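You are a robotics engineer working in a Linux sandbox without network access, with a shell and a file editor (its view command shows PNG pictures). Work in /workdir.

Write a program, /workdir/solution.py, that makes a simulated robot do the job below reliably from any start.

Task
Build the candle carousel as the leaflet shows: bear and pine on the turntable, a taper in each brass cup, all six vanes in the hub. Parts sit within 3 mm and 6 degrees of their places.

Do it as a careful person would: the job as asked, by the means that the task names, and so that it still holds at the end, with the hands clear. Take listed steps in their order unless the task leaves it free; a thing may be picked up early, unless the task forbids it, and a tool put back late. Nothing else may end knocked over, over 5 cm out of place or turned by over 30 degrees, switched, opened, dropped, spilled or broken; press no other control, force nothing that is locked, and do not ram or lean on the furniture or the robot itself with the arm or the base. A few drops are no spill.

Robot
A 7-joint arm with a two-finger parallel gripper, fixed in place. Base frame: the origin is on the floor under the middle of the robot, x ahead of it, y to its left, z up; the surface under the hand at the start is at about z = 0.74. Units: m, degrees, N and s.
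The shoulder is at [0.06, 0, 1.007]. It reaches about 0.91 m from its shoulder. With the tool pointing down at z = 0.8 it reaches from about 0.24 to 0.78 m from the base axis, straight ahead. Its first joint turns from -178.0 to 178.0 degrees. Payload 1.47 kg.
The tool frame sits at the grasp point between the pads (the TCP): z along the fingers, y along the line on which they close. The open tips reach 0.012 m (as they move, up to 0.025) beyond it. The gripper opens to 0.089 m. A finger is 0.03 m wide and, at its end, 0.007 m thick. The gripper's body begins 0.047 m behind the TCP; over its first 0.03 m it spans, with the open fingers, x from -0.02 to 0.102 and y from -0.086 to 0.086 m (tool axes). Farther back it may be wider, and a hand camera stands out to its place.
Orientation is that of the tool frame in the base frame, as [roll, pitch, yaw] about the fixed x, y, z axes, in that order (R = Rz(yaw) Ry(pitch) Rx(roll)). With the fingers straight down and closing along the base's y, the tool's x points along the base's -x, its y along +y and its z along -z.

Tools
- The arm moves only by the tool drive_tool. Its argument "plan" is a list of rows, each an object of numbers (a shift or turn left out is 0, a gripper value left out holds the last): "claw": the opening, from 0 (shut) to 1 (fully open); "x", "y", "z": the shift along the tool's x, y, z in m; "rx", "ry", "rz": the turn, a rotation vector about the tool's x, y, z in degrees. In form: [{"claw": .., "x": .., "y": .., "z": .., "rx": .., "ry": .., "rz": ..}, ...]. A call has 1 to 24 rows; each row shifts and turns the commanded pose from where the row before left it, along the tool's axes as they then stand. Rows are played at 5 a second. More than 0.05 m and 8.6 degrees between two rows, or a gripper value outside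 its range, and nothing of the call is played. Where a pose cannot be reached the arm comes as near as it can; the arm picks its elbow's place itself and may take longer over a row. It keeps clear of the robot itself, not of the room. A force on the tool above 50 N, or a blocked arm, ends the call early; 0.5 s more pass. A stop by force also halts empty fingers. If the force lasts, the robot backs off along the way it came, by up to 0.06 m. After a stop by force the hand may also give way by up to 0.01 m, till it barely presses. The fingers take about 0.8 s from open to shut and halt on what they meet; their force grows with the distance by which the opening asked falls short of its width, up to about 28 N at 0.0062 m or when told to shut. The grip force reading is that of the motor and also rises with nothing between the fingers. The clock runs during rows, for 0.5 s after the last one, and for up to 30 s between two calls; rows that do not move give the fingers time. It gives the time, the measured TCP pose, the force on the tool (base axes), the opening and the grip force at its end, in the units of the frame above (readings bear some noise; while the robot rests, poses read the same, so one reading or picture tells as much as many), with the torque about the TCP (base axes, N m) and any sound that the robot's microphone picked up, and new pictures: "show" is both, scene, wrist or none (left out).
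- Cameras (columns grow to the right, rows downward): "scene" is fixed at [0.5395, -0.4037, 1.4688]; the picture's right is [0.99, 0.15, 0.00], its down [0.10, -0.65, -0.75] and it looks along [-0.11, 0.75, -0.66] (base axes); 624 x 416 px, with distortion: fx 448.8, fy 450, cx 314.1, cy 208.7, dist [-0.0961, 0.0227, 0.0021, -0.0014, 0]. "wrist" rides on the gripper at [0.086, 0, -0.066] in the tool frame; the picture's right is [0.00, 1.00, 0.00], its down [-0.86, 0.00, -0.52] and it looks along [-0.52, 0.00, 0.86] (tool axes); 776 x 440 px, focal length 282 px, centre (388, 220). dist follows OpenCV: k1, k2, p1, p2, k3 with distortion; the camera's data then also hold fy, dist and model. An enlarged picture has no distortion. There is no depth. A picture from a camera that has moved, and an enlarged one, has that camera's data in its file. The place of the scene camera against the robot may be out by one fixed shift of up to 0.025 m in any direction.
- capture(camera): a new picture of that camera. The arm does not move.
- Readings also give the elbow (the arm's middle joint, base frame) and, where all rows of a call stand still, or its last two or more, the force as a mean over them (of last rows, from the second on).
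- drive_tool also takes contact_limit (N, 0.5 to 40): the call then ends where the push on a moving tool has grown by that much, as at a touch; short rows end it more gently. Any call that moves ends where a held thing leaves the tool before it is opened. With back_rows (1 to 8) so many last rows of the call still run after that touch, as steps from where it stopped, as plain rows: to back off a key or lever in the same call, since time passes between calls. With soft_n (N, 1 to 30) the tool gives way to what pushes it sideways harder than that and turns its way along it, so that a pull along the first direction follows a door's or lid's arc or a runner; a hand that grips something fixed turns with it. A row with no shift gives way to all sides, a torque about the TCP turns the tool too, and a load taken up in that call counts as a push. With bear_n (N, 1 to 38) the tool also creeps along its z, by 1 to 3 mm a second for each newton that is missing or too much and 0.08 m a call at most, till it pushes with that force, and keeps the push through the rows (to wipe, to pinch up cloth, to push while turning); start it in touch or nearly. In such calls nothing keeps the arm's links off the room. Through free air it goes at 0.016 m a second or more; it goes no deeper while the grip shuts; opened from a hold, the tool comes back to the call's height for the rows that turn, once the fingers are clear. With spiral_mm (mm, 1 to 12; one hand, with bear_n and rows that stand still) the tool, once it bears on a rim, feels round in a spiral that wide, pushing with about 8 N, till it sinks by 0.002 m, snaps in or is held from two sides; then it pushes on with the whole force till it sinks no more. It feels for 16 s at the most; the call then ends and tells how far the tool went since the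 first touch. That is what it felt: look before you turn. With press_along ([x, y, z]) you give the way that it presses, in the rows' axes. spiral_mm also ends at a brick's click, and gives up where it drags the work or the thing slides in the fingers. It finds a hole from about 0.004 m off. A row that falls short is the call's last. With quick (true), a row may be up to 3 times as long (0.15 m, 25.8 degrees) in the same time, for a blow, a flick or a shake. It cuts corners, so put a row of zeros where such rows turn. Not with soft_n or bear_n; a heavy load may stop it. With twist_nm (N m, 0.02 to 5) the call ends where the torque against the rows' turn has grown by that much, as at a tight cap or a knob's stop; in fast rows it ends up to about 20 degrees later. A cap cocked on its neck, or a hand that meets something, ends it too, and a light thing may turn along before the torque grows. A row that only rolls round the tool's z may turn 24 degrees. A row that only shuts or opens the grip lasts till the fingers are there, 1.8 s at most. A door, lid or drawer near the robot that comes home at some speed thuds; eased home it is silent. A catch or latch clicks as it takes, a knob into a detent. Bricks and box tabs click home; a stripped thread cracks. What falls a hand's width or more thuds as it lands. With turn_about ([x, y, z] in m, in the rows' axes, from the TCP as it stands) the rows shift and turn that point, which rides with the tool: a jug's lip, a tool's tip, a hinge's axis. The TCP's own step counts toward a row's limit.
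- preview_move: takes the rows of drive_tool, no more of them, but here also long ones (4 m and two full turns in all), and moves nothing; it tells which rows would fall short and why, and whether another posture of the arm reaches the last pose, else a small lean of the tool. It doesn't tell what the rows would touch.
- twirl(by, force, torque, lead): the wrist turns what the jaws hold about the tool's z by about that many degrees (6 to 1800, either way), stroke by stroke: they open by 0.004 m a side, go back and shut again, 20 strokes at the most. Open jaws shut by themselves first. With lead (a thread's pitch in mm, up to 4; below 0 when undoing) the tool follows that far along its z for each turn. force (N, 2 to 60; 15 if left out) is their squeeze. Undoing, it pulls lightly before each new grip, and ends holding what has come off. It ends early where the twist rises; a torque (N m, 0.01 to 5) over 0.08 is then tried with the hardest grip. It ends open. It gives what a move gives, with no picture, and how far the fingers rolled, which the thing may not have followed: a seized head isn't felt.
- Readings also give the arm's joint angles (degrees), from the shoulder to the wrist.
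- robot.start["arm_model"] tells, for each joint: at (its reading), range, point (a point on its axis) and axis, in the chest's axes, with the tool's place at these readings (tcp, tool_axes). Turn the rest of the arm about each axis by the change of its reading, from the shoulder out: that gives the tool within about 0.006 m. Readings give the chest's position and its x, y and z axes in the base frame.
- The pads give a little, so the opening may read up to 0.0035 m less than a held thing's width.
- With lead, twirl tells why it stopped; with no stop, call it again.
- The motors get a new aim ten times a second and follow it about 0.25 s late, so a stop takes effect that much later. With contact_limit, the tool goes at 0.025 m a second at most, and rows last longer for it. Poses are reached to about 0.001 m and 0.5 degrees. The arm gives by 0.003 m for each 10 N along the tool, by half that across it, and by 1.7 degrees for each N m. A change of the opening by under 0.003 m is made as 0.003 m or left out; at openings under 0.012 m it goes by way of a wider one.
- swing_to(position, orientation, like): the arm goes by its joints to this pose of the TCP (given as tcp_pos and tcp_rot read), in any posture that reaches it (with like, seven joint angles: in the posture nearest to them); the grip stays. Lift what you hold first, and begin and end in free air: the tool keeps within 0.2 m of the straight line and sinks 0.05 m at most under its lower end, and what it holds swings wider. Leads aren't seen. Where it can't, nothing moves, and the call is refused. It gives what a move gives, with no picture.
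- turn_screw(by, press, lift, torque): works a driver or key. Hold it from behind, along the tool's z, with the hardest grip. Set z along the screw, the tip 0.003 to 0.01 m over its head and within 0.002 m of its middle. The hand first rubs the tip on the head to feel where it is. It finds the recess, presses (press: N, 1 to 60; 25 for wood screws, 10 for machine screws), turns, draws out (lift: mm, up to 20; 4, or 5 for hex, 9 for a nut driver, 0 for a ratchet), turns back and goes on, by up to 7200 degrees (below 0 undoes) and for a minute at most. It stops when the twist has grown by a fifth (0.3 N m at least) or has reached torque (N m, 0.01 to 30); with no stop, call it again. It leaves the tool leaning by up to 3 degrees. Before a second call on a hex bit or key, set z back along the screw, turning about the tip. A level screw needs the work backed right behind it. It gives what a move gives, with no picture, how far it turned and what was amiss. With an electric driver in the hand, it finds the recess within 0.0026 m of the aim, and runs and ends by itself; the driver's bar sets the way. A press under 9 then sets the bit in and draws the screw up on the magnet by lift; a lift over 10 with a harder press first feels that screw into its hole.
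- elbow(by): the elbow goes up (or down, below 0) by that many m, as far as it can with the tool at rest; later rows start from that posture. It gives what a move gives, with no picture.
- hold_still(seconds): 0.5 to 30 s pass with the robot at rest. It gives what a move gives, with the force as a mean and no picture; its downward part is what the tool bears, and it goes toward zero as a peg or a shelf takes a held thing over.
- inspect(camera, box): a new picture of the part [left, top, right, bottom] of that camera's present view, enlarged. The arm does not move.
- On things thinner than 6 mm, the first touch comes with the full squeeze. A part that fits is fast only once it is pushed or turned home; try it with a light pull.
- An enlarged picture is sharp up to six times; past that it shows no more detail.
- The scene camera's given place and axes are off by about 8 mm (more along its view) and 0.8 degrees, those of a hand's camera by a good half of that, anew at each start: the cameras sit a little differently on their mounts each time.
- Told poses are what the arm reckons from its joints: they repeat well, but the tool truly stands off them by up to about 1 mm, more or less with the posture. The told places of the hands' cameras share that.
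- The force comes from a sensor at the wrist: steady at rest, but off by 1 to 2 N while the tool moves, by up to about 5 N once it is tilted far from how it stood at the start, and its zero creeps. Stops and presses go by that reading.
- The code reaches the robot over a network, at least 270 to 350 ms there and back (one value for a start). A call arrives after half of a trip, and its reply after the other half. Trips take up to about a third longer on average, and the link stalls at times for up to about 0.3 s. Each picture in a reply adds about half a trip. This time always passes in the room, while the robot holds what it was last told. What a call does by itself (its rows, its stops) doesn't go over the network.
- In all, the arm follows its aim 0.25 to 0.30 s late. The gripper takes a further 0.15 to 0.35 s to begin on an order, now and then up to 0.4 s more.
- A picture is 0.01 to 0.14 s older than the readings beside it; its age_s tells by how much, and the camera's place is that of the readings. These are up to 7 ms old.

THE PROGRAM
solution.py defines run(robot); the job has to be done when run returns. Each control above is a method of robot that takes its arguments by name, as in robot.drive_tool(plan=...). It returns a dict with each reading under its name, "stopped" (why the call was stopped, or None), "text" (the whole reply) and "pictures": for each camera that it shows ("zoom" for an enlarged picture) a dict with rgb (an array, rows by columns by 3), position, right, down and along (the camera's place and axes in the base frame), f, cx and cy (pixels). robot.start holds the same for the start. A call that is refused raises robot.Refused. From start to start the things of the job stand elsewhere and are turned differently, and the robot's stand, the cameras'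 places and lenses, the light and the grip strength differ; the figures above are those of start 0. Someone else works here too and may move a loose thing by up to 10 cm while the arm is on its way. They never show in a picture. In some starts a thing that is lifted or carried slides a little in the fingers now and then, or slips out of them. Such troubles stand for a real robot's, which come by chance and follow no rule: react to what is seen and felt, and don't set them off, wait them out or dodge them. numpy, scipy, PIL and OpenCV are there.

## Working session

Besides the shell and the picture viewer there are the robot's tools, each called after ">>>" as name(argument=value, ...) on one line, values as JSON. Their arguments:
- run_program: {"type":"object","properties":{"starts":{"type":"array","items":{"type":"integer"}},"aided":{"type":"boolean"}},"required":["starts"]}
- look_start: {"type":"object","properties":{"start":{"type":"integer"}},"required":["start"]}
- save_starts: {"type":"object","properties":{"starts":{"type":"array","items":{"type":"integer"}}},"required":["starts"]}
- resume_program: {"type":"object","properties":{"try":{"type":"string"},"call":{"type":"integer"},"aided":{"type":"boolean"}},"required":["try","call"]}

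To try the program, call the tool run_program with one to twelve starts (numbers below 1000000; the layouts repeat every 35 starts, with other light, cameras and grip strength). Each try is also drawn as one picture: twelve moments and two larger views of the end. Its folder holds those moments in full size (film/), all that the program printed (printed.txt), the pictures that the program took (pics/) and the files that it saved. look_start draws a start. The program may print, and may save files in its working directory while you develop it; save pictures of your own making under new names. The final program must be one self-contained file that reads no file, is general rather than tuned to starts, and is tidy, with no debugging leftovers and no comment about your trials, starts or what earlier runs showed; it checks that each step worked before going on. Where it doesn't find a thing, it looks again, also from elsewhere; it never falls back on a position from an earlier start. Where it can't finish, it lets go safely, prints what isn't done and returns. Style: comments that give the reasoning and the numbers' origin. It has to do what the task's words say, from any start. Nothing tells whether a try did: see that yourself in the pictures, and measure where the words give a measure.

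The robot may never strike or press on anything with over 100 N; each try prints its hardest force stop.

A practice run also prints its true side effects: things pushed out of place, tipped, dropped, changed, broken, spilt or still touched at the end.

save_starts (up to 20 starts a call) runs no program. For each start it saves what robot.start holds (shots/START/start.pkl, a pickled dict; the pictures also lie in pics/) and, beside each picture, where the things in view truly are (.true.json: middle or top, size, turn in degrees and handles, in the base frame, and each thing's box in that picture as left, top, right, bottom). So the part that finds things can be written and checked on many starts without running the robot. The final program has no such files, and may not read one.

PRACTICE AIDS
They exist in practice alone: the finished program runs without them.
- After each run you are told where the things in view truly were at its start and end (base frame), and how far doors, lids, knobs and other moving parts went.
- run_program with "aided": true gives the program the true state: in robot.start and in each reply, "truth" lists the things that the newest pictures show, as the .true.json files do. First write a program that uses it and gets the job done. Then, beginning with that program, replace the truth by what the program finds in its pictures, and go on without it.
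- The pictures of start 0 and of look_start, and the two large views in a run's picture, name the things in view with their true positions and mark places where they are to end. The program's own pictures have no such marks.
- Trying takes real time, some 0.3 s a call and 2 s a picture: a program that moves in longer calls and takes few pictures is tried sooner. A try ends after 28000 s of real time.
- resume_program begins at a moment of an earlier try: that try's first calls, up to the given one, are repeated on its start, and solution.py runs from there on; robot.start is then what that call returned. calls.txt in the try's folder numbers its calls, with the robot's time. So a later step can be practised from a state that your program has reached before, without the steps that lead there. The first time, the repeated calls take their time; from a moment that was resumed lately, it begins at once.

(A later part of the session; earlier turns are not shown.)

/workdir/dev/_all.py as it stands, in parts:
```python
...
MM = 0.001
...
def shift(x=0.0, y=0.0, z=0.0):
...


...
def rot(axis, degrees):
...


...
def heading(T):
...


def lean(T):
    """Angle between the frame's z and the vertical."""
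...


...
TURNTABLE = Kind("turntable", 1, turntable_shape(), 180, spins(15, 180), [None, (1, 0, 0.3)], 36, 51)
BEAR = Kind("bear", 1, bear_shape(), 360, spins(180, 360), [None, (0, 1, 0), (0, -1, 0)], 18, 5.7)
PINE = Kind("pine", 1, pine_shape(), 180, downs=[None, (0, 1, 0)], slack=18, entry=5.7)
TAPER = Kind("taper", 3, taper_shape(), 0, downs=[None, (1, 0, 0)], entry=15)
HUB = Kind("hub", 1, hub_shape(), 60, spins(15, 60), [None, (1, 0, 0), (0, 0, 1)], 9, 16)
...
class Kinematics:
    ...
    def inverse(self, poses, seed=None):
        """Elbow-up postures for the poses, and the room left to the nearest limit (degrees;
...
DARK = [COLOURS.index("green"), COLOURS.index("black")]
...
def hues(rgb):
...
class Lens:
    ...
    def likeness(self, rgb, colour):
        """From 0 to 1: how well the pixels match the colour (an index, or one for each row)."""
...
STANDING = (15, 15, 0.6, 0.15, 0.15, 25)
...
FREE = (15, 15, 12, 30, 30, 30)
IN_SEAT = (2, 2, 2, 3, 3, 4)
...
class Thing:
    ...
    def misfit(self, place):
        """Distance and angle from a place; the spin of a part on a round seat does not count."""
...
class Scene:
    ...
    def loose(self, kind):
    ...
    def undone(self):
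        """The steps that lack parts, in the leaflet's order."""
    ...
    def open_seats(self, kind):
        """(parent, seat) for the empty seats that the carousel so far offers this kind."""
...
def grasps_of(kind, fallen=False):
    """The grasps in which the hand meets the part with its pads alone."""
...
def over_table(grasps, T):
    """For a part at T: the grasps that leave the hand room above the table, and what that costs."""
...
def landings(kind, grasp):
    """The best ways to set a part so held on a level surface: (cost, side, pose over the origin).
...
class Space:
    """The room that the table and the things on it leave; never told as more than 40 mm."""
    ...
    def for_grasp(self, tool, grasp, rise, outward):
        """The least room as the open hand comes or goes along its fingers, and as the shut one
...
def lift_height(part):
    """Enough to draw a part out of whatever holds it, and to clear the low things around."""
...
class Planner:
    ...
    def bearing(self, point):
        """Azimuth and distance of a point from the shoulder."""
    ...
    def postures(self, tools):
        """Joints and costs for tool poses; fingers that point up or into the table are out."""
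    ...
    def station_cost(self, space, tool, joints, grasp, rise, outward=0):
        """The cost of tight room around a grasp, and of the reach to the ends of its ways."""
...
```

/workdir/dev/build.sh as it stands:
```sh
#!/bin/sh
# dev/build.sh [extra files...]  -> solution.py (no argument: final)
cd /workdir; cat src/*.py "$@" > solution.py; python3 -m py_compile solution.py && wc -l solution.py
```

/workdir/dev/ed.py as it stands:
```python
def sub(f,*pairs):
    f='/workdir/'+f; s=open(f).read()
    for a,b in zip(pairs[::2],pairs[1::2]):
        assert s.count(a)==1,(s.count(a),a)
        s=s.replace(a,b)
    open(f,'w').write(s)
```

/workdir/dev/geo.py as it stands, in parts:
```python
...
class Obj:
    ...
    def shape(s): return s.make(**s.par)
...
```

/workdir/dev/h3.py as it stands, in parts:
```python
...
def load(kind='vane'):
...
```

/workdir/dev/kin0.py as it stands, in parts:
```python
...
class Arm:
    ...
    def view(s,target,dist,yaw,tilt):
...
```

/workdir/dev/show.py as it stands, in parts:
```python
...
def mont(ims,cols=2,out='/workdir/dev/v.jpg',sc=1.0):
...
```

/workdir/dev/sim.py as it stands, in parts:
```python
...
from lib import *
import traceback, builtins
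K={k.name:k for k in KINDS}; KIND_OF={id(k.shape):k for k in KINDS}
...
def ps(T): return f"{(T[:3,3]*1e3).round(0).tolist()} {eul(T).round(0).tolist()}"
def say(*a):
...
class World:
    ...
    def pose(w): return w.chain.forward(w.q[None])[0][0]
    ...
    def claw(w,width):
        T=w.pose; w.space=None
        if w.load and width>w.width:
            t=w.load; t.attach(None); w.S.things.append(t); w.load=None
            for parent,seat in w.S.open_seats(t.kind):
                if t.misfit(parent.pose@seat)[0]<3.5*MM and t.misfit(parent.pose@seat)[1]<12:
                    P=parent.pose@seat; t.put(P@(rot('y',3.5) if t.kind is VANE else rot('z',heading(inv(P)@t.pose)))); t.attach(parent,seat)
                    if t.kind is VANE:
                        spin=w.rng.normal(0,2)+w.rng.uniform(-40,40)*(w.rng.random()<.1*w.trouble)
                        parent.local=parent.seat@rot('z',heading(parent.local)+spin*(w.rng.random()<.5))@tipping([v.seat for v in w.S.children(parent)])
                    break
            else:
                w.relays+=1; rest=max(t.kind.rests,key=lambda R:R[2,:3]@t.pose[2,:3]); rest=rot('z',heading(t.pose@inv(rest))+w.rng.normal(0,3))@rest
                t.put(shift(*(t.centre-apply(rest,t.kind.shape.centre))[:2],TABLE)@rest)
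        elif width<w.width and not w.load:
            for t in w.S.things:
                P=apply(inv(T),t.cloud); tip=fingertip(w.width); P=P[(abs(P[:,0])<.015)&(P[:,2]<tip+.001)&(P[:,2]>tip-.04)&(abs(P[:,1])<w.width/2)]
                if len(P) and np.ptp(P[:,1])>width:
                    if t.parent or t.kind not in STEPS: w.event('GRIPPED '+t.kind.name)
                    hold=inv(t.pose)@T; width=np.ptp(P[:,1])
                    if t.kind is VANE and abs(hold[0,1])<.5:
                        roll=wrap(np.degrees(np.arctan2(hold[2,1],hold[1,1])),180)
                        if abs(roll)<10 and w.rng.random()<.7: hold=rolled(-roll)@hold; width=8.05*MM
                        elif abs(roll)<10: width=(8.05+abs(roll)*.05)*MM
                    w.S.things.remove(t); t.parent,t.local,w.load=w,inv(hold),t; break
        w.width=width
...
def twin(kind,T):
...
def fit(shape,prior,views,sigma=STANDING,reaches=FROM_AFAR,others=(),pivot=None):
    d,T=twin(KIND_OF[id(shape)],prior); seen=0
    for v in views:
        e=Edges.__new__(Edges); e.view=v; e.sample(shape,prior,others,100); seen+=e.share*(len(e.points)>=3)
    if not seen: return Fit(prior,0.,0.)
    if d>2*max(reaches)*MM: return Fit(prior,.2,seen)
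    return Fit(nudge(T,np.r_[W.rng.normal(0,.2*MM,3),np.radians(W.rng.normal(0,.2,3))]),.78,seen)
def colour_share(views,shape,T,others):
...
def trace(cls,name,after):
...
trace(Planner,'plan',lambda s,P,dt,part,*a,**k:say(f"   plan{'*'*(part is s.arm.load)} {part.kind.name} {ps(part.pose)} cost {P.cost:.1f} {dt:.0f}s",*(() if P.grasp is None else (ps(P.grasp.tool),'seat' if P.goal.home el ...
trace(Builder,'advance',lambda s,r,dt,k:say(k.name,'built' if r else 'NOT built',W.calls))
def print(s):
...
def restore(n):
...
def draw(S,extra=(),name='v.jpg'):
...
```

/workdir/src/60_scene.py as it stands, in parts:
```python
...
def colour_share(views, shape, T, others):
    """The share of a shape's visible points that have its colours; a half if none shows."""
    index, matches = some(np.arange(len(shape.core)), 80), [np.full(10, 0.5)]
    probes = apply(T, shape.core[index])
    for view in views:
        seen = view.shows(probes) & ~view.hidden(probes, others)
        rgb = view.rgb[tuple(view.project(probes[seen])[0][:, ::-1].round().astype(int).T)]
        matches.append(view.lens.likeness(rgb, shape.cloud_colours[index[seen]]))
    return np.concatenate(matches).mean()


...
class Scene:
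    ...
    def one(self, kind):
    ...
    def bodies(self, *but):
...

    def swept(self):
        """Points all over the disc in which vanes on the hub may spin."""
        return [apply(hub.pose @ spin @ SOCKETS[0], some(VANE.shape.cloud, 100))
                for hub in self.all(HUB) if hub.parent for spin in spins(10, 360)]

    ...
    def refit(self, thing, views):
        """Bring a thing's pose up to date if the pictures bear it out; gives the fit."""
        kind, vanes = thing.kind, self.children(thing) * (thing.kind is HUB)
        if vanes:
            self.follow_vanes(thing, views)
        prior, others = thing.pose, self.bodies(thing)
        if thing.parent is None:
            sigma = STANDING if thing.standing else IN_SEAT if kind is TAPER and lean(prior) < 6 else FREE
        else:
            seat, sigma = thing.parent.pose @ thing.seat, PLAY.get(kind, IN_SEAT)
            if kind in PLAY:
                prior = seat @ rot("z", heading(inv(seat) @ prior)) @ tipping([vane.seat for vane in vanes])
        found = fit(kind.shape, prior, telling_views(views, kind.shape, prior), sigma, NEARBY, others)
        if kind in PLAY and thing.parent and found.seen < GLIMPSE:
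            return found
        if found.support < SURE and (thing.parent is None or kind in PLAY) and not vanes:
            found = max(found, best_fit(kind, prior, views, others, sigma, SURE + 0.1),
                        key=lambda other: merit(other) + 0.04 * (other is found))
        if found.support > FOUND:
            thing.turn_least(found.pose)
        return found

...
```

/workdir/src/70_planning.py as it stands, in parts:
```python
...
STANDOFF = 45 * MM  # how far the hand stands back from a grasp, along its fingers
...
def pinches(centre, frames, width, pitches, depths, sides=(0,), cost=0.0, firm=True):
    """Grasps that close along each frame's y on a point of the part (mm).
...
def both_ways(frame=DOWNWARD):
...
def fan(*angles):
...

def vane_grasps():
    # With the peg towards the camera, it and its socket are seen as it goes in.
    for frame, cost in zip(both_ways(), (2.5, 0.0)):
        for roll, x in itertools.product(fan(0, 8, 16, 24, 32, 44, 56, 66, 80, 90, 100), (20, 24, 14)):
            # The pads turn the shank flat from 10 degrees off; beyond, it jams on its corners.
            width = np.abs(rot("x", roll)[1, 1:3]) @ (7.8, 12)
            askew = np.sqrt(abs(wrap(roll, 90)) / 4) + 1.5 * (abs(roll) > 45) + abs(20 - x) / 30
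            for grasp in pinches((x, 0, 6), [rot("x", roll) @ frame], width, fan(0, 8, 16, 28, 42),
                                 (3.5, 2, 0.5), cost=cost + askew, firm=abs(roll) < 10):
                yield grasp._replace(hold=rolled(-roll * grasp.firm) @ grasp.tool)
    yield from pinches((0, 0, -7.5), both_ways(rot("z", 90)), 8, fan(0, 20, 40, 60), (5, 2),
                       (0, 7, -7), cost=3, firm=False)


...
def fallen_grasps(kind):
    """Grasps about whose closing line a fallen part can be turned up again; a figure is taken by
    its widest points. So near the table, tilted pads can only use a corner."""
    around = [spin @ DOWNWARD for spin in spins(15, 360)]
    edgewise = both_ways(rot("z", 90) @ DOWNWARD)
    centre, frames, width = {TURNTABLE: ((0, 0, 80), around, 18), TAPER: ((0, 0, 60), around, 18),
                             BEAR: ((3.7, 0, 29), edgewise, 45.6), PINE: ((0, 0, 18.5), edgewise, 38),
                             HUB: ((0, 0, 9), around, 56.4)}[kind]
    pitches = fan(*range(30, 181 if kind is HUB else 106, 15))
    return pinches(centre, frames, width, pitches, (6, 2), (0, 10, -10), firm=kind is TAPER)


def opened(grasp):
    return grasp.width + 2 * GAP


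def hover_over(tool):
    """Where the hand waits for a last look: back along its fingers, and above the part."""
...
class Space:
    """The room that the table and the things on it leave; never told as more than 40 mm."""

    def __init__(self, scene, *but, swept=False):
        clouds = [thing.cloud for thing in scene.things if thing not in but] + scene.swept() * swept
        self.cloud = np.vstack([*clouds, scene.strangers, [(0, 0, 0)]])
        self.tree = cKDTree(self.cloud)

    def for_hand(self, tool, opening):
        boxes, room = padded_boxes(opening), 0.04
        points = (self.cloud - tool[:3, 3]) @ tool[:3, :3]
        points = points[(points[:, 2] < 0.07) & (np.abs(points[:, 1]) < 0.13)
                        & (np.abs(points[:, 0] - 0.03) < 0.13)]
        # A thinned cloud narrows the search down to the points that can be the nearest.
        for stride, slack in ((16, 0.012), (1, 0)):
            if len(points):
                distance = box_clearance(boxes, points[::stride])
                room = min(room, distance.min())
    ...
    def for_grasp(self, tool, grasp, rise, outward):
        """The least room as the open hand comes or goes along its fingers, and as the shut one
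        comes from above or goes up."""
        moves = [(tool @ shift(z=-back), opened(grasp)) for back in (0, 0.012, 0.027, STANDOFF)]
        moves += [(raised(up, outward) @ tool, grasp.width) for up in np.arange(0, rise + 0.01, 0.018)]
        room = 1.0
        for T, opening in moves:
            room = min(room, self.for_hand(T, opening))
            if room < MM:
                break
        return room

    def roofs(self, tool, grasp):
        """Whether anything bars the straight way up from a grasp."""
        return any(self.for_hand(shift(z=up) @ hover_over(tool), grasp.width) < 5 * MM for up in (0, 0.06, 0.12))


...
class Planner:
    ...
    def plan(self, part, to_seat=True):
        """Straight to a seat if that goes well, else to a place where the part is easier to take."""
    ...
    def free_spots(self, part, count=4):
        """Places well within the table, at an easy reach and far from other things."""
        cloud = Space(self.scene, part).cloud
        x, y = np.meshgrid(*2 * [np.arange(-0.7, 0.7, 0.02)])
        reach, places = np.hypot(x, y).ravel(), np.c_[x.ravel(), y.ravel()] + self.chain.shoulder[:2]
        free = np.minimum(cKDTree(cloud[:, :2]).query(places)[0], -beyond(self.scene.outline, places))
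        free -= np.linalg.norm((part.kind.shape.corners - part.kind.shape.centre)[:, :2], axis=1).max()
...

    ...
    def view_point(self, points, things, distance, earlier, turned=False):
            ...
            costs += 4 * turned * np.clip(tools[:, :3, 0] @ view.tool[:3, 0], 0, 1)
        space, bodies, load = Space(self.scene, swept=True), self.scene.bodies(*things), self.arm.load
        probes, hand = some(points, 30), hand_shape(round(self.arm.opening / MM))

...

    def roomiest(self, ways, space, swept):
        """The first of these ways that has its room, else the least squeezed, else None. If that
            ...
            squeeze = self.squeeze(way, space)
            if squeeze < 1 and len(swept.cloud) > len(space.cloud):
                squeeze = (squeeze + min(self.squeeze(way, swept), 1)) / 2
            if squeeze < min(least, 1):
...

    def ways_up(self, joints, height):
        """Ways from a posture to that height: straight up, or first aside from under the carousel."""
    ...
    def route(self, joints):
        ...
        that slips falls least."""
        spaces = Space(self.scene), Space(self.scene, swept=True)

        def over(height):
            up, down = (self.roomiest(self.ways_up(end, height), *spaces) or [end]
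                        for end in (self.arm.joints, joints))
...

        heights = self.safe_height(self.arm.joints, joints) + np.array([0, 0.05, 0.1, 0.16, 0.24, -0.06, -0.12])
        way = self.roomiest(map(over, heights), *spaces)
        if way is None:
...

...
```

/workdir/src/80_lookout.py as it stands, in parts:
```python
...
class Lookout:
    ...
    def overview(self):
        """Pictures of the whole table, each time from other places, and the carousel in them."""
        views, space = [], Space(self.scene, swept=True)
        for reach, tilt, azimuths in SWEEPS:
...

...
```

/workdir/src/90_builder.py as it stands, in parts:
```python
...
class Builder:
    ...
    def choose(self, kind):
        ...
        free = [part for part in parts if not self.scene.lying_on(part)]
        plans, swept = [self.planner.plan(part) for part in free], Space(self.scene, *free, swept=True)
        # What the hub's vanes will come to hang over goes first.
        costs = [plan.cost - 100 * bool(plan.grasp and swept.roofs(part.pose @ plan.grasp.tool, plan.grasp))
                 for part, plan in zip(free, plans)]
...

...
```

View /workdir/dev/v.jpg

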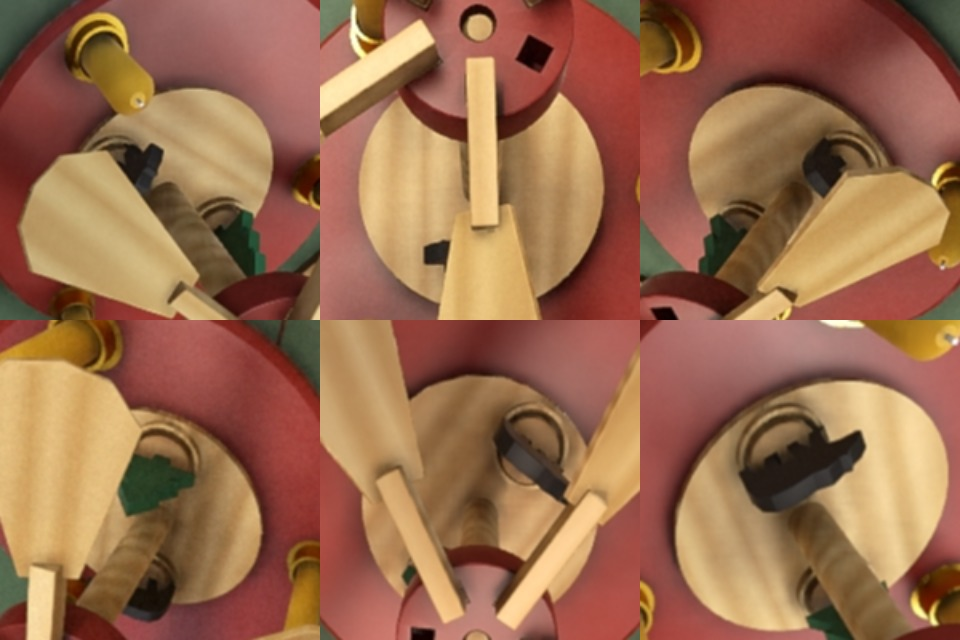

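```bash
cd /workdir/dev && ./py - <<'EOF'
from ed import sub
sub('src/60_scene.py','''        matches.append(view.lens.likeness(rgb, shape.cloud_colours[index[seen]]))
''','''        colours = shape.cloud_colours[index[seen]]
        # In the shade a dark part loses its hue, but it shows less red than the table, and wood more.
        dark = (hues(rgb) - view.lens.table_hue) @ (1, 0, 1) < 0
        matches.append(np.where(np.isin(colours, DARK), dark, view.lens.likeness(rgb, colours)))
''')
sub('dev/sim.py','(P[:,2]<tip+.001)','(P[:,2]<tip-.0003)')
EOF
./py h7.py 019_start106 019_start109 019_start127 019_start114 018_start45 | cut -c1-75; cat s1.txt; export OMP_NUM_THREADS=1 OPENBLAS_NUM_THREADS=1; ./py sim.py -v -x -t 1 40 | cut -c1-150 | grep -v '^   plan ' | tail -22
```

```text
019_start106 505 tur 0.95/0.91 bea 0.78/0.31 pin 0.88/0.36 hub 0.78/0.41 va
019_start109 536 tur 0.93/0.74 bea 0.91/0.22 pin 0.90/0.11 hub 0.90/0.29 va
019_start109 710 tur 0.93/0.72 bea 0.50/0.53 pin 0.87/0.12 hub 0.55/0.33 va
019_start127 156 tur 0.97/0.91
019_start127 610 tur 0.93/0.80 bea 0.89/0.31 pin 0.89/0.34 hub 0.79/0.35 va
019_start114 557 tur 0.96/0.76 bea 0.77/0.34 pin 0.57/0.22 hub 0.79/0.56 va
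019_start114 604 tur 0.95/0.83 bea 0.94/0.37 pin 0.88/0.38 hub 0.91/0.51 va
018_start45 193 tur 0.97/0.85 bea 0.94/0.34 pin 0.89/0.31
018_start45 372 tur 0.95/0.87 bea 0.89/0.37 pin 0.90/0.40 hub 0.90/0.53 tap
39 OK calls535 pics185 relays2 mv0 sl0 sb1 q2:-31 115s the fingers did not shut on the turntable@63
40 FAIL Not built in: hub, vane. calls1283 pics437 relays4 mv2 sl2 sb14 q2:-22 131s no loose hub is to be seen@577
41 OK calls727 pics240 relays5 mv0 sl2 sb3 q2:-46 132s the fingers did not shut on the vane@595
42 OK calls596 pics206 relays1 mv0 sl2 sb2 q2:-33 100s HAND rows vane@494
Setback: the pine slipped out of the fingers. 169
  moved vane
   plan* pine [442.0, 203.0, 780.0] [0.0, -1.0, -160.0] cost 8.3 1s [1.0, -0.0, 54.0] [-180.0, -1.0, 180.0] TABLE
pine NOT built 224
   plan* pine [461.0, 200.0, 780.0] [-0.0, 0.0, -28.0] cost 0.3 0s [13.0, -1.0, 42.0] [180.0, -60.0, 180.0] seat
  slipped pine
Setback: the pine slipped out of the fingers. 258
   plan* pine [589.0, 218.0, 780.0] [-0.0, 0.0, 52.0] cost 8.3 1s [-0.0, -0.0, 54.0] [180.0, 0.0, -179.0] TABLE
pine NOT built 317
   plan* pine [400.0, 279.0, 780.0] [-0.0, -0.0, -34.0] cost 3.3 0s [12.0, 0.0, 41.0] [179.0, -60.0, -179.0] seat
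pine built 364
   plan* taper [742.0, -63.0, 800.0] [-0.0, -0.0, -45.0] cost 0.0 0s [0.0, -0.0, 75.0] [-180.0, 0.0, 0.0] seat
taper built 398
   plan* taper [820.0, 14.0, 800.0] [0.0, -0.0, -45.0] cost 0.0 0s [-3.0, -2.0, 75.0] [180.0, -15.0, 40.0] seat
taper built 429
   plan* taper [781.0, -24.0, 800.0] [-0.0, -0.0, -45.0] cost 0.8 0s [-2.0, -3.0, 74.0] [-180.0, -15.0, 60.0] seat
taper built 459
   plan* hub [923.0, -15.0, 780.0] [0.0, 0.0, -125.0] cost 0.4 0s [4.0, -7.0, 28.0] [180.0, -45.0, 120.0] seat
Setback: the hub is not where it was. 506
Setback: no loose hub is to be seen. 577
  !! no loose hub is to be seen 577
40 FAIL ENDLESS calls577 pics190 relays4 mv2 sl2 sb4 q2:-22 98s no loose hub is to be seen@577
```

```bash
cd /workdir/dev; cat s1.txt; pgrep -f sim.py; ./py - <<'EOF'
from sim import *
D=pickle.load(open('dump40.pkl','rb'))
for key in ('true','known'): builtins.print(key,[(k,ps(T),b) for k,T,b in D[key] if k in ('hub','turntable','base')])
EOF
```

```text
39 OK calls535 pics185 relays2 mv0 sl0 sb1 q2:-31 115s the fingers did not shut on the turntable@63
40 FAIL Not built in: hub, vane. calls1283 pics437 relays4 mv2 sl2 sb14 q2:-22 131s no loose hub is to be seen@577
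41 OK calls727 pics240 relays5 mv0 sl2 sb3 q2:-46 132s the fingers did not shut on the vane@595
42 OK calls596 pics206 relays1 mv0 sl2 sb2 q2:-33 100s HAND rows vane@494
43 OK calls576 pics198 relays1 mv2 sl0 sb2 q2:-24 120s
/workdir/dev/sim.py:141: UserWarning: Gimbal lock detected. Setting third angle to zero since it is not possible to uniquely determine all angles.
  trace(Planner,'plan',lambda s,P,dt,part,*a,**k:say(f"   plan{'*'*(part is s.arm.load)} {part.kind.name} {ps(part.pose)} cost {P.cost:.1f} {dt:.0f}s",*(() if P.grasp is None else (ps(P.grasp.tool),'seat' if P.goal.home else 'TABLE'))))
44 OK calls665 pics230 relays3 mv2 sl2 sb3 q2:-45 125s HAND rows base@182
45 FAIL Not built in: vane. calls1057 pics392 relays6 mv1 sl2 sb13 q2:-26 219s there is no way to take the vane@690
46 OK calls632 pics216 relays3 mv2 sl2 sb2 q2:-31 146s HAND rows vane@538
47 FAIL Not built in: pine, taper, hub, vane. calls553 pics229 relays2 mv0 sl2 sb11 q2:-49 102s there is no way to take the pine@264
48 OK calls617 pics206 relays2 mv2 sl1 sb2 q2:-22 109s
7424
true [('base', '[577.0, 359.0, 740.0] [0.0, 0.0, -63.0]', False), ('turntable', '[577.0, 359.0, 768.0] [0.0, 0.0, 125.0]', True), ('hub', '[574.0, 360.0, 740.0] [0.0, 0.0, -170.0]', False)]
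known [('base', '[577.0, 359.0, 739.0] [-0.0, 0.0, -63.0]', False), ('turntable', '[577.0, 359.0, 768.0] [-0.0, -0.0, 125.0]', True)]
```

```bash
cd /workdir/dev && ./py - <<'EOF'
from ed import sub
sub('dev/sim.py',"trace(Builder,'advance'","trace(Lookout,'check_hold',lambda s,r,dt,v:W.load and twin(W.load.kind,s.arm.load.pose)[0]>1.5*MM and say('   hold off',twin(W.load.kind,s.arm.load.pose)[0],ps(s.arm.load.pose),ps(W.load.pose)))\ntrace(Builder,'advance'","import traceback, builtins","import traceback, builtins, warnings; warnings.simplefilter('ignore')")
EOF
export OMP_NUM_THREADS=1 OPENBLAS_NUM_THREADS=1; ./py sim.py -v -x -t 1 40 | cut -c1-150 | grep -v '^   plan ' | tail -9;  ./py - <<'EOF'
from sim import *
ims=[]
for n in (45,47,42,44):
    W,B=restore(n); ims.append(cv2.resize(draw(W.S,[W.pose[None,:3,3]])[50:650,150:750],None,fx=.8,fy=.8,interpolation=cv2.INTER_AREA)); builtins.print(n,ps(W.pose),W.width,W.load,[ps(t.pose) for t in W.S.loose(B.scene.undone()[0])][:2])
mont(ims,2,'v.jpg')
EOF
```

```text
   plan* taper [820.0, 14.0, 800.0] [0.0, -0.0, -45.0] cost 0.0 0s [-3.0, -2.0, 75.0] [180.0, -15.0, 40.0] seat
taper built 429
   plan* taper [781.0, -24.0, 800.0] [-0.0, -0.0, -45.0] cost 0.8 0s [-2.0, -3.0, 74.0] [-180.0, -15.0, 60.0] seat
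taper built 459
   plan* hub [923.0, -15.0, 780.0] [0.0, 0.0, -125.0] cost 0.4 0s [4.0, -7.0, 28.0] [180.0, -45.0, 120.0] seat
Setback: the hub is not where it was. 506
Setback: no loose hub is to be seen. 577
  !! no loose hub is to be seen 577
40 FAIL ENDLESS calls577 pics190 relays4 mv2 sl2 sb4 q2:-22 96s no loose hub is to be seen@577
45 [734.0, 211.0, 854.0] [180.0, 10.0, -73.0] 0.02 None ['[790.0, 271.0, 756.0] [151.0, 5.0, -69.0]']
47 [252.0, 659.0, 847.0] [-180.0, 10.0, 161.0] 0.021789833188635026 None ['[305.0, 639.0, 755.0] [-100.0, 11.0, 59.0]']
42 [153.0, 453.0, 830.0] [-143.0, 15.0, 104.0] 0.019954575006385693 None ['[124.0, 409.0, 753.0] [-32.0, 9.0, 93.0]']
44 [418.0, 488.0, 791.0] [-169.0, 20.0, -22.0] 0.026000000000000002 None ['[343.0, 523.0, 797.0] [151.0, 67.0, 127.0]']
```

View /workdir/dev/v.jpg

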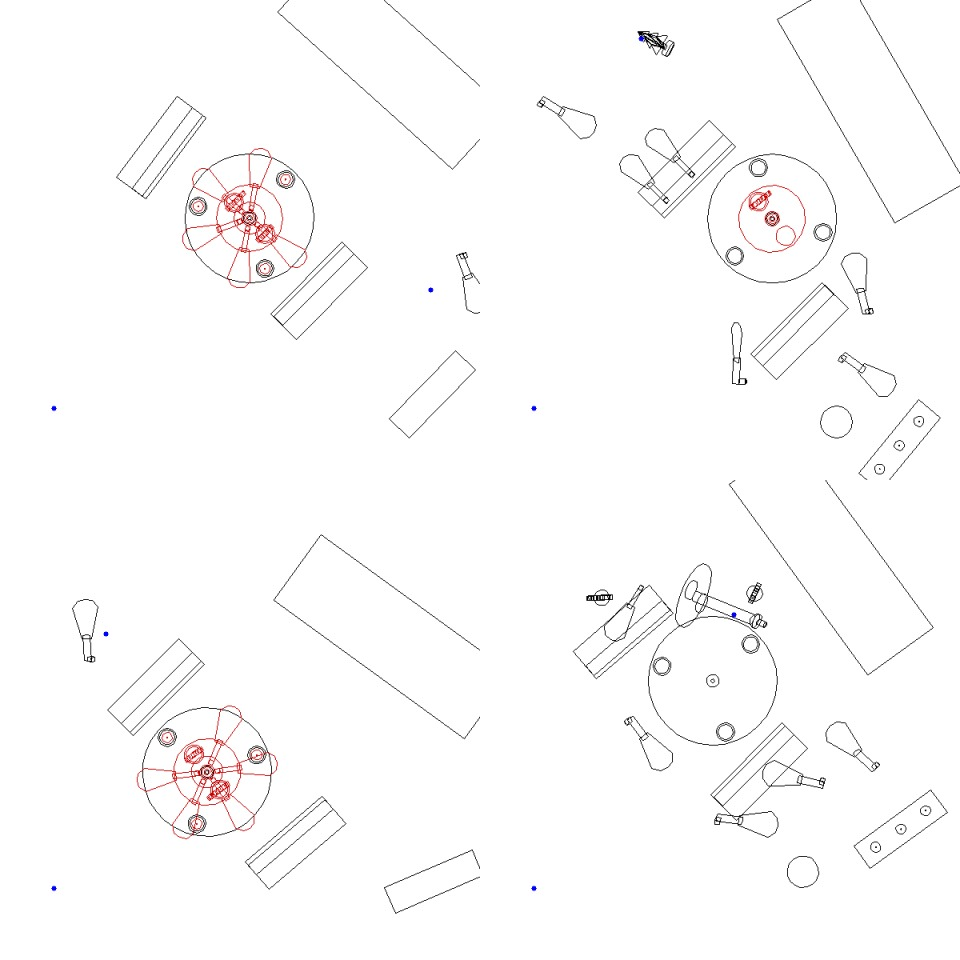

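```bash
cd /workdir/dev && tail -n 4 s1.txt; ./py - <<'EOF'
from ed import sub
sub('dev/sim.py',"                w.relays+=1; rest","                say('   put down',ps(t.pose),[np.round(t.misfit(a.pose@b),4) for a,b in w.S.open_seats(t.kind)][:1]); w.relays+=1; rest")
EOF
export OMP_NUM_THREADS=1 OPENBLAS_NUM_THREADS=1; ./py sim.py -v -x -t 1 40 | cut -c1-150 | grep 'put down' | tail -1 ; ./py - <<'EOF'
from sim import *
print=builtins.print
for n in (45,47):
    W,B=restore(n); P=B.planner; kind=B.scene.undone()[0]; part=B.scene.loose(kind)[0]
    G=over_table(grasps_of(kind,lean(part.pose)>45),part.pose); sp=Space(B.scene,part)
    tools=part.pose@np.array([g.tool for g,_ in G]); q,c=P.postures(tools); room=P.chain.inverse(tools)[1]
    print(n,len(G),P.bearing(part.centre),(c<np.inf).sum())
    for i in np.argsort(-room)[:5]:
        g=G[i][0]; print('  ',ps(g.tool),f'room{room[i]:.0f} post{c[i]:.1f} free{sp.for_grasp(tools[i],g,.053,0)*1e3:.1f} st{P.station_cost(sp,tools[i],q[i],g,lift_height(part)):.1f} lean{180-lean(tools[i]):.0f}',np.degrees(q[i]),[(round(float(a),1),b) for a,b,_ in landings(kind,g)])
EOF
```

```text
48 OK calls617 pics206 relays2 mv2 sl1 sb2 q2:-22 109s
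49 FAIL Not built in: vane. calls1436 pics493 relays1 mv1 sl1 sb15 q2:-28 152s no loose vane is to be seen@631
50 OK calls619 pics212 relays2 mv1 sl2 sb2 q2:-31 108s
51 OK calls624 pics213 relays1 mv2 sl1 sb3 q2:-45 107s
   put down [574.0, 360.0, 901.0] [0.0, 1.0, -176.0] [array([0. , 0.6])]
45 37 (np.float64(16.61155326898289), np.float64(0.7793390550386253)) 0
   [0.0, 0.0, -27.0] [0.0, 0.0, 90.0] room-99 postinf free9.1 stinf lean29 [ 18.7  83.    4.   23.   -0.4  87.2 177.9] [(24.3, 2), (24.7, 2)]
   [0.0, 7.0, -27.0] [0.0, 0.0, 90.0] room-99 postinf free12.5 stinf lean29 [ 18.7  82.6   4.   23.   -0.4  88.1 177.8] [(24.3, 2), (24.7, 2)]
   [-0.0, -7.0, -27.0] [0.0, 0.0, 90.0] room-99 postinf free5.7 stinf lean29 [ 18.8  83.5   4.   23.   -0.4  86.3 177.9] [(24.3, 2), (24.7, 2)]
   [0.0, 0.0, -30.0] [0.0, 0.0, 90.0] room-99 postinf free11.7 stinf lean29 [ 18.7  82.9   4.   23.   -0.4  87.2 177.9] [(24.3, 2), (24.7, 2)]
   [0.0, 7.0, -30.0] [0.0, 0.0, 90.0] room-99 postinf free15.1 stinf lean29 [ 18.7  82.4   4.   23.   -0.4  88.1 177.8] [(24.3, 2), (24.7, 2)]
47 14 (np.float64(71.81663435126052), np.float64(0.6897437238564572)) 0
   [-0.0, -24.0, 15.0] [180.0, -75.0, 90.0] room-99 postinf free3.0 stinf lean27 [ 80.8  80.8 -17.7  23.   -3.5  91.4 -76.7] [(3.1, 0), (3.8, 0)]
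   [-0.0, -22.0, 18.0] [-90.0, -90.0, 0.0] room-99 postinf free2.4 stinf lean15 [ 74.2  78.8  -4.9  23.   -2.2  89.3 -77.6] [(4.0, 0), (12.2, 1)]
   [-0.0, -22.0, 8.0] [-90.0, -90.0, 0.0] room-99 postinf free4.1 stinf lean15 [ 73.4  78.6  -4.8  23.   -2.5  89.6 -78.3] [(12.1, 1), (12.6, 1)]
   [-0.0, -21.0, 13.0] [0.0, -75.0, -90.0] room-99 postinf free3.5 stinf lean12 [ 67.3  78.4   3.1  23.    3.8  88.1 -81.1] [(12.0, 1), (12.6, 1)]
   [-0.0, -24.0, 22.0] [0.0, -75.0, -90.0] room-99 postinf free4.4 stinf lean12 [ 68.   78.4   3.5  23.    3.6  87.8 -80.2] [(12.0, 1), (12.6, 1)]
```

```bash
cd /workdir/dev && ./py - <<'EOF'
from ed import sub
sub('src/70_planning.py','''    """The room that the table and the things on it leave; never told as more than 40 mm."""

    def __init__(self, scene, *but, swept=False):
        clouds = [thing.cloud for thing in scene.things if thing not in but] + scene.swept() * swept
        self.cloud = np.vstack([*clouds, scene.strangers, [(0, 0, 0)]])
        self.tree = cKDTree(self.cloud)
''','''    """The room that the table and the things on it leave; never told as more than 40 mm.
    `swept` is the same less all that the hub's vanes may spin through."""

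    def __init__(self, scene, *but, disc=()):
        clouds = [thing.cloud for thing in scene.things if thing not in but]
        self.cloud = np.vstack([*clouds, *disc, scene.strangers, [(0, 0, 0)]])
        self.tree = cKDTree(self.cloud)
        self.swept = Space(scene, *but, disc=scene.disc()) if not disc and scene.disc() else self
''','''        moves = [(tool @ shift(z=-back), opened(grasp)) for back in (0, 0.012, 0.027, STANDOFF)]
''','''        moves = [(tool @ shift(z=-back), opened(grasp)) for back in (0, 0.012, 0.027, STANDOFF)]
        moves += [(hover_over(tool), opened(grasp))]
''','''        """Whether anything bars the straight way up from a grasp."""
        return any(self.for_hand(shift(z=up) @ hover_over(tool), grasp.width) < 5 * MM for up in (0, 0.06, 0.12))
''','''        """Whether anything may come to bar the straight way up from a grasp."""
        return any(self.swept.for_hand(shift(z=up) @ hover_over(tool), grasp.width) < 5 * MM
                   for up in (0, 0.06, 0.12))
''','Space(self.scene, swept=True), self.scene.bodies(*things)','Space(self.scene).swept, self.scene.bodies(*things)',
'def roomiest(self, ways, space, swept):','def roomiest(self, ways, space):',
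'''            if squeeze < 1 and len(swept.cloud) > len(space.cloud):
                squeeze = (squeeze + min(self.squeeze(way, swept), 1)) / 2''','''            if squeeze < 1 and space.swept is not space:
                squeeze = (squeeze + min(self.squeeze(way, space.swept), 1)) / 2''',
'spaces = Space(self.scene), Space(self.scene, swept=True)','space = Space(self.scene)',
'self.ways_up(end, height), *spaces)','self.ways_up(end, height), space)','map(over, heights), *spaces)','map(over, heights), space)',
'cloud = Space(self.scene, part).cloud','cloud = Space(self.scene, part).swept.cloud',
'''        for roll, x in itertools.product(fan(0, 8, 16, 24, 32, 44, 56, 66, 80, 90, 100), (20, 24, 14)):''',
'''        for roll, x in itertools.product(rolls, (20, 24, 14)):''',
'''def vane_grasps():
''','''def vane_grasps():
    rolls = fan(0, 8, 16, 24, 32, 44, 56, 66, 80, 90, 100, 120, 135, 150, 165) + [180]
''',
'''    pitches = fan(*range(30, 181 if kind is HUB else 106, 15))
    return pinches(centre, frames, width, pitches, (6, 2), (0, 10, -10), firm=kind is TAPER)
''','''    pitches = fan(*range(30, 181 if kind is HUB else 106, 15))
    yield from pinches(centre, frames, width, pitches, (6, 2), (0, 10, -10), firm=kind is TAPER)
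    if kind in (BEAR, PINE):
        # Lying crosswise far out, it can only be fetched nearer, by the rim of its foot.
        rim = [frame for roll in fan(90) for frame in both_ways(rot("x", roll))]
        yield from pinches((0, 0, 5), rim, 10, fan(0, 15, 30, 45), (-6, -8), (0, 8, -8), 4, firm=False)
''')
sub('src/60_scene.py','    def swept(self):','    def disc(self):')
sub('src/80_lookout.py','Space(self.scene, swept=True)','Space(self.scene).swept')
sub('src/90_builder.py','plans, swept = [self.planner.plan(part) for part in free], Space(self.scene, *free, swept=True)','plans, space = [self.planner.plan(part) for part in free], Space(self.scene, *free)','and swept.roofs(','and space.roofs(')
sub('dev/sim.py',"trace(Builder,'advance'","trace(Arm,'settle',lambda s,r,dt,g:say('   settle',(s.pose-g)[:3,3]*1e3,(s.load.pose-W.load.pose)[:3,3]*1e3,ps(W.B.scene.one(TURNTABLE).pose) if W.B.scene.one(TURNTABLE) else '',ps(s.load.pose)))\ntrace(Builder,'advance'")
EOF
export OMP_NUM_THREADS=1 OPENBLAS_NUM_THREADS=1;  ./py sim.py -v -x -t 1 40 | cut -c1-190 | grep -A1 'settle' | tail -30 | grep -B1 'put down' ; ./py - <<'EOF'
from sim import *
print=builtins.print
for n in (45,47,42):
    W,B=restore(n); P=B.planner; kind=B.scene.undone()[0]; part=B.scene.loose(kind)[0]; t0=time.time(); p=P.plan(part); print(n,p.cost,p.grasp and ps(p.grasp.tool),time.time()-t0)
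EOF
```

```text
   settle [-0. -0. -0.] [ 0.2 -0.1 -0.1] [576.0, 359.0, 768.0] [-0.0, 1.0, 124.0] [574.0, 360.0, 922.0] [1.0, 1.0, -176.0]
   put down [574.0, 360.0, 901.0] [0.0, 1.0, -176.0] [array([0. , 0.6])]
45 42.31029812725894 [20.0, 17.0, -11.0] [-45.0, 0.0, 180.0] 7.932794094085693
47 25.161028791586826 [-1.0, -34.0, 5.0] [-90.0, 0.0, -15.0] 3.8640146255493164
42 4.833958331688635 [21.0, -3.0, 29.0] [172.0, -16.0, -178.0] 0.48219776153564453
```

```bash
cd /workdir/dev && ./py - <<'EOF'
from ed import sub
sub('src/60_scene.py','''            sigma = STANDING if thing.standing else IN_SEAT if kind is TAPER and lean(prior) < 6 else FREE
''','''            sigma = STANDING if thing.standing else IN_SEAT if kind is TAPER and lean(prior) < 6 else FREE
            if thing.standing:
                prior = shift(*prior[:3, 3]) @ rot("z", heading(prior))
''')
sub('dev/sim.py','np.radians(W.rng.normal(0,.2,3))','np.radians(W.rng.normal(0,np.minimum(.2,.2*np.array(sigma[3:]))))','[0]<3.5*MM','[0]<4*MM')
EOF
cd /workdir; cp -r src dev/src_020; dev/build.sh dev/spy.py; cd dev; export OMP_NUM_THREADS=1 OPENBLAS_NUM_THREADS=1; pkill -f sim.py; timeout 500 ./py sim.py -t 1 49; nohup ./py sim.py -t 1 $(seq 53 70) > s0.txt 2>&1 &
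cd /workdir/dev; export OMP_NUM_THREADS=1 OPENBLAS_NUM_THREADS=1; nohup ./py sim.py -t 1 $(seq 71 88) > s1.txt 2>&1 &
```

```text
2651 solution.py
49 OK calls549 pics195 relays0 mv1 sl1 sb2 q2:-28 103s
```

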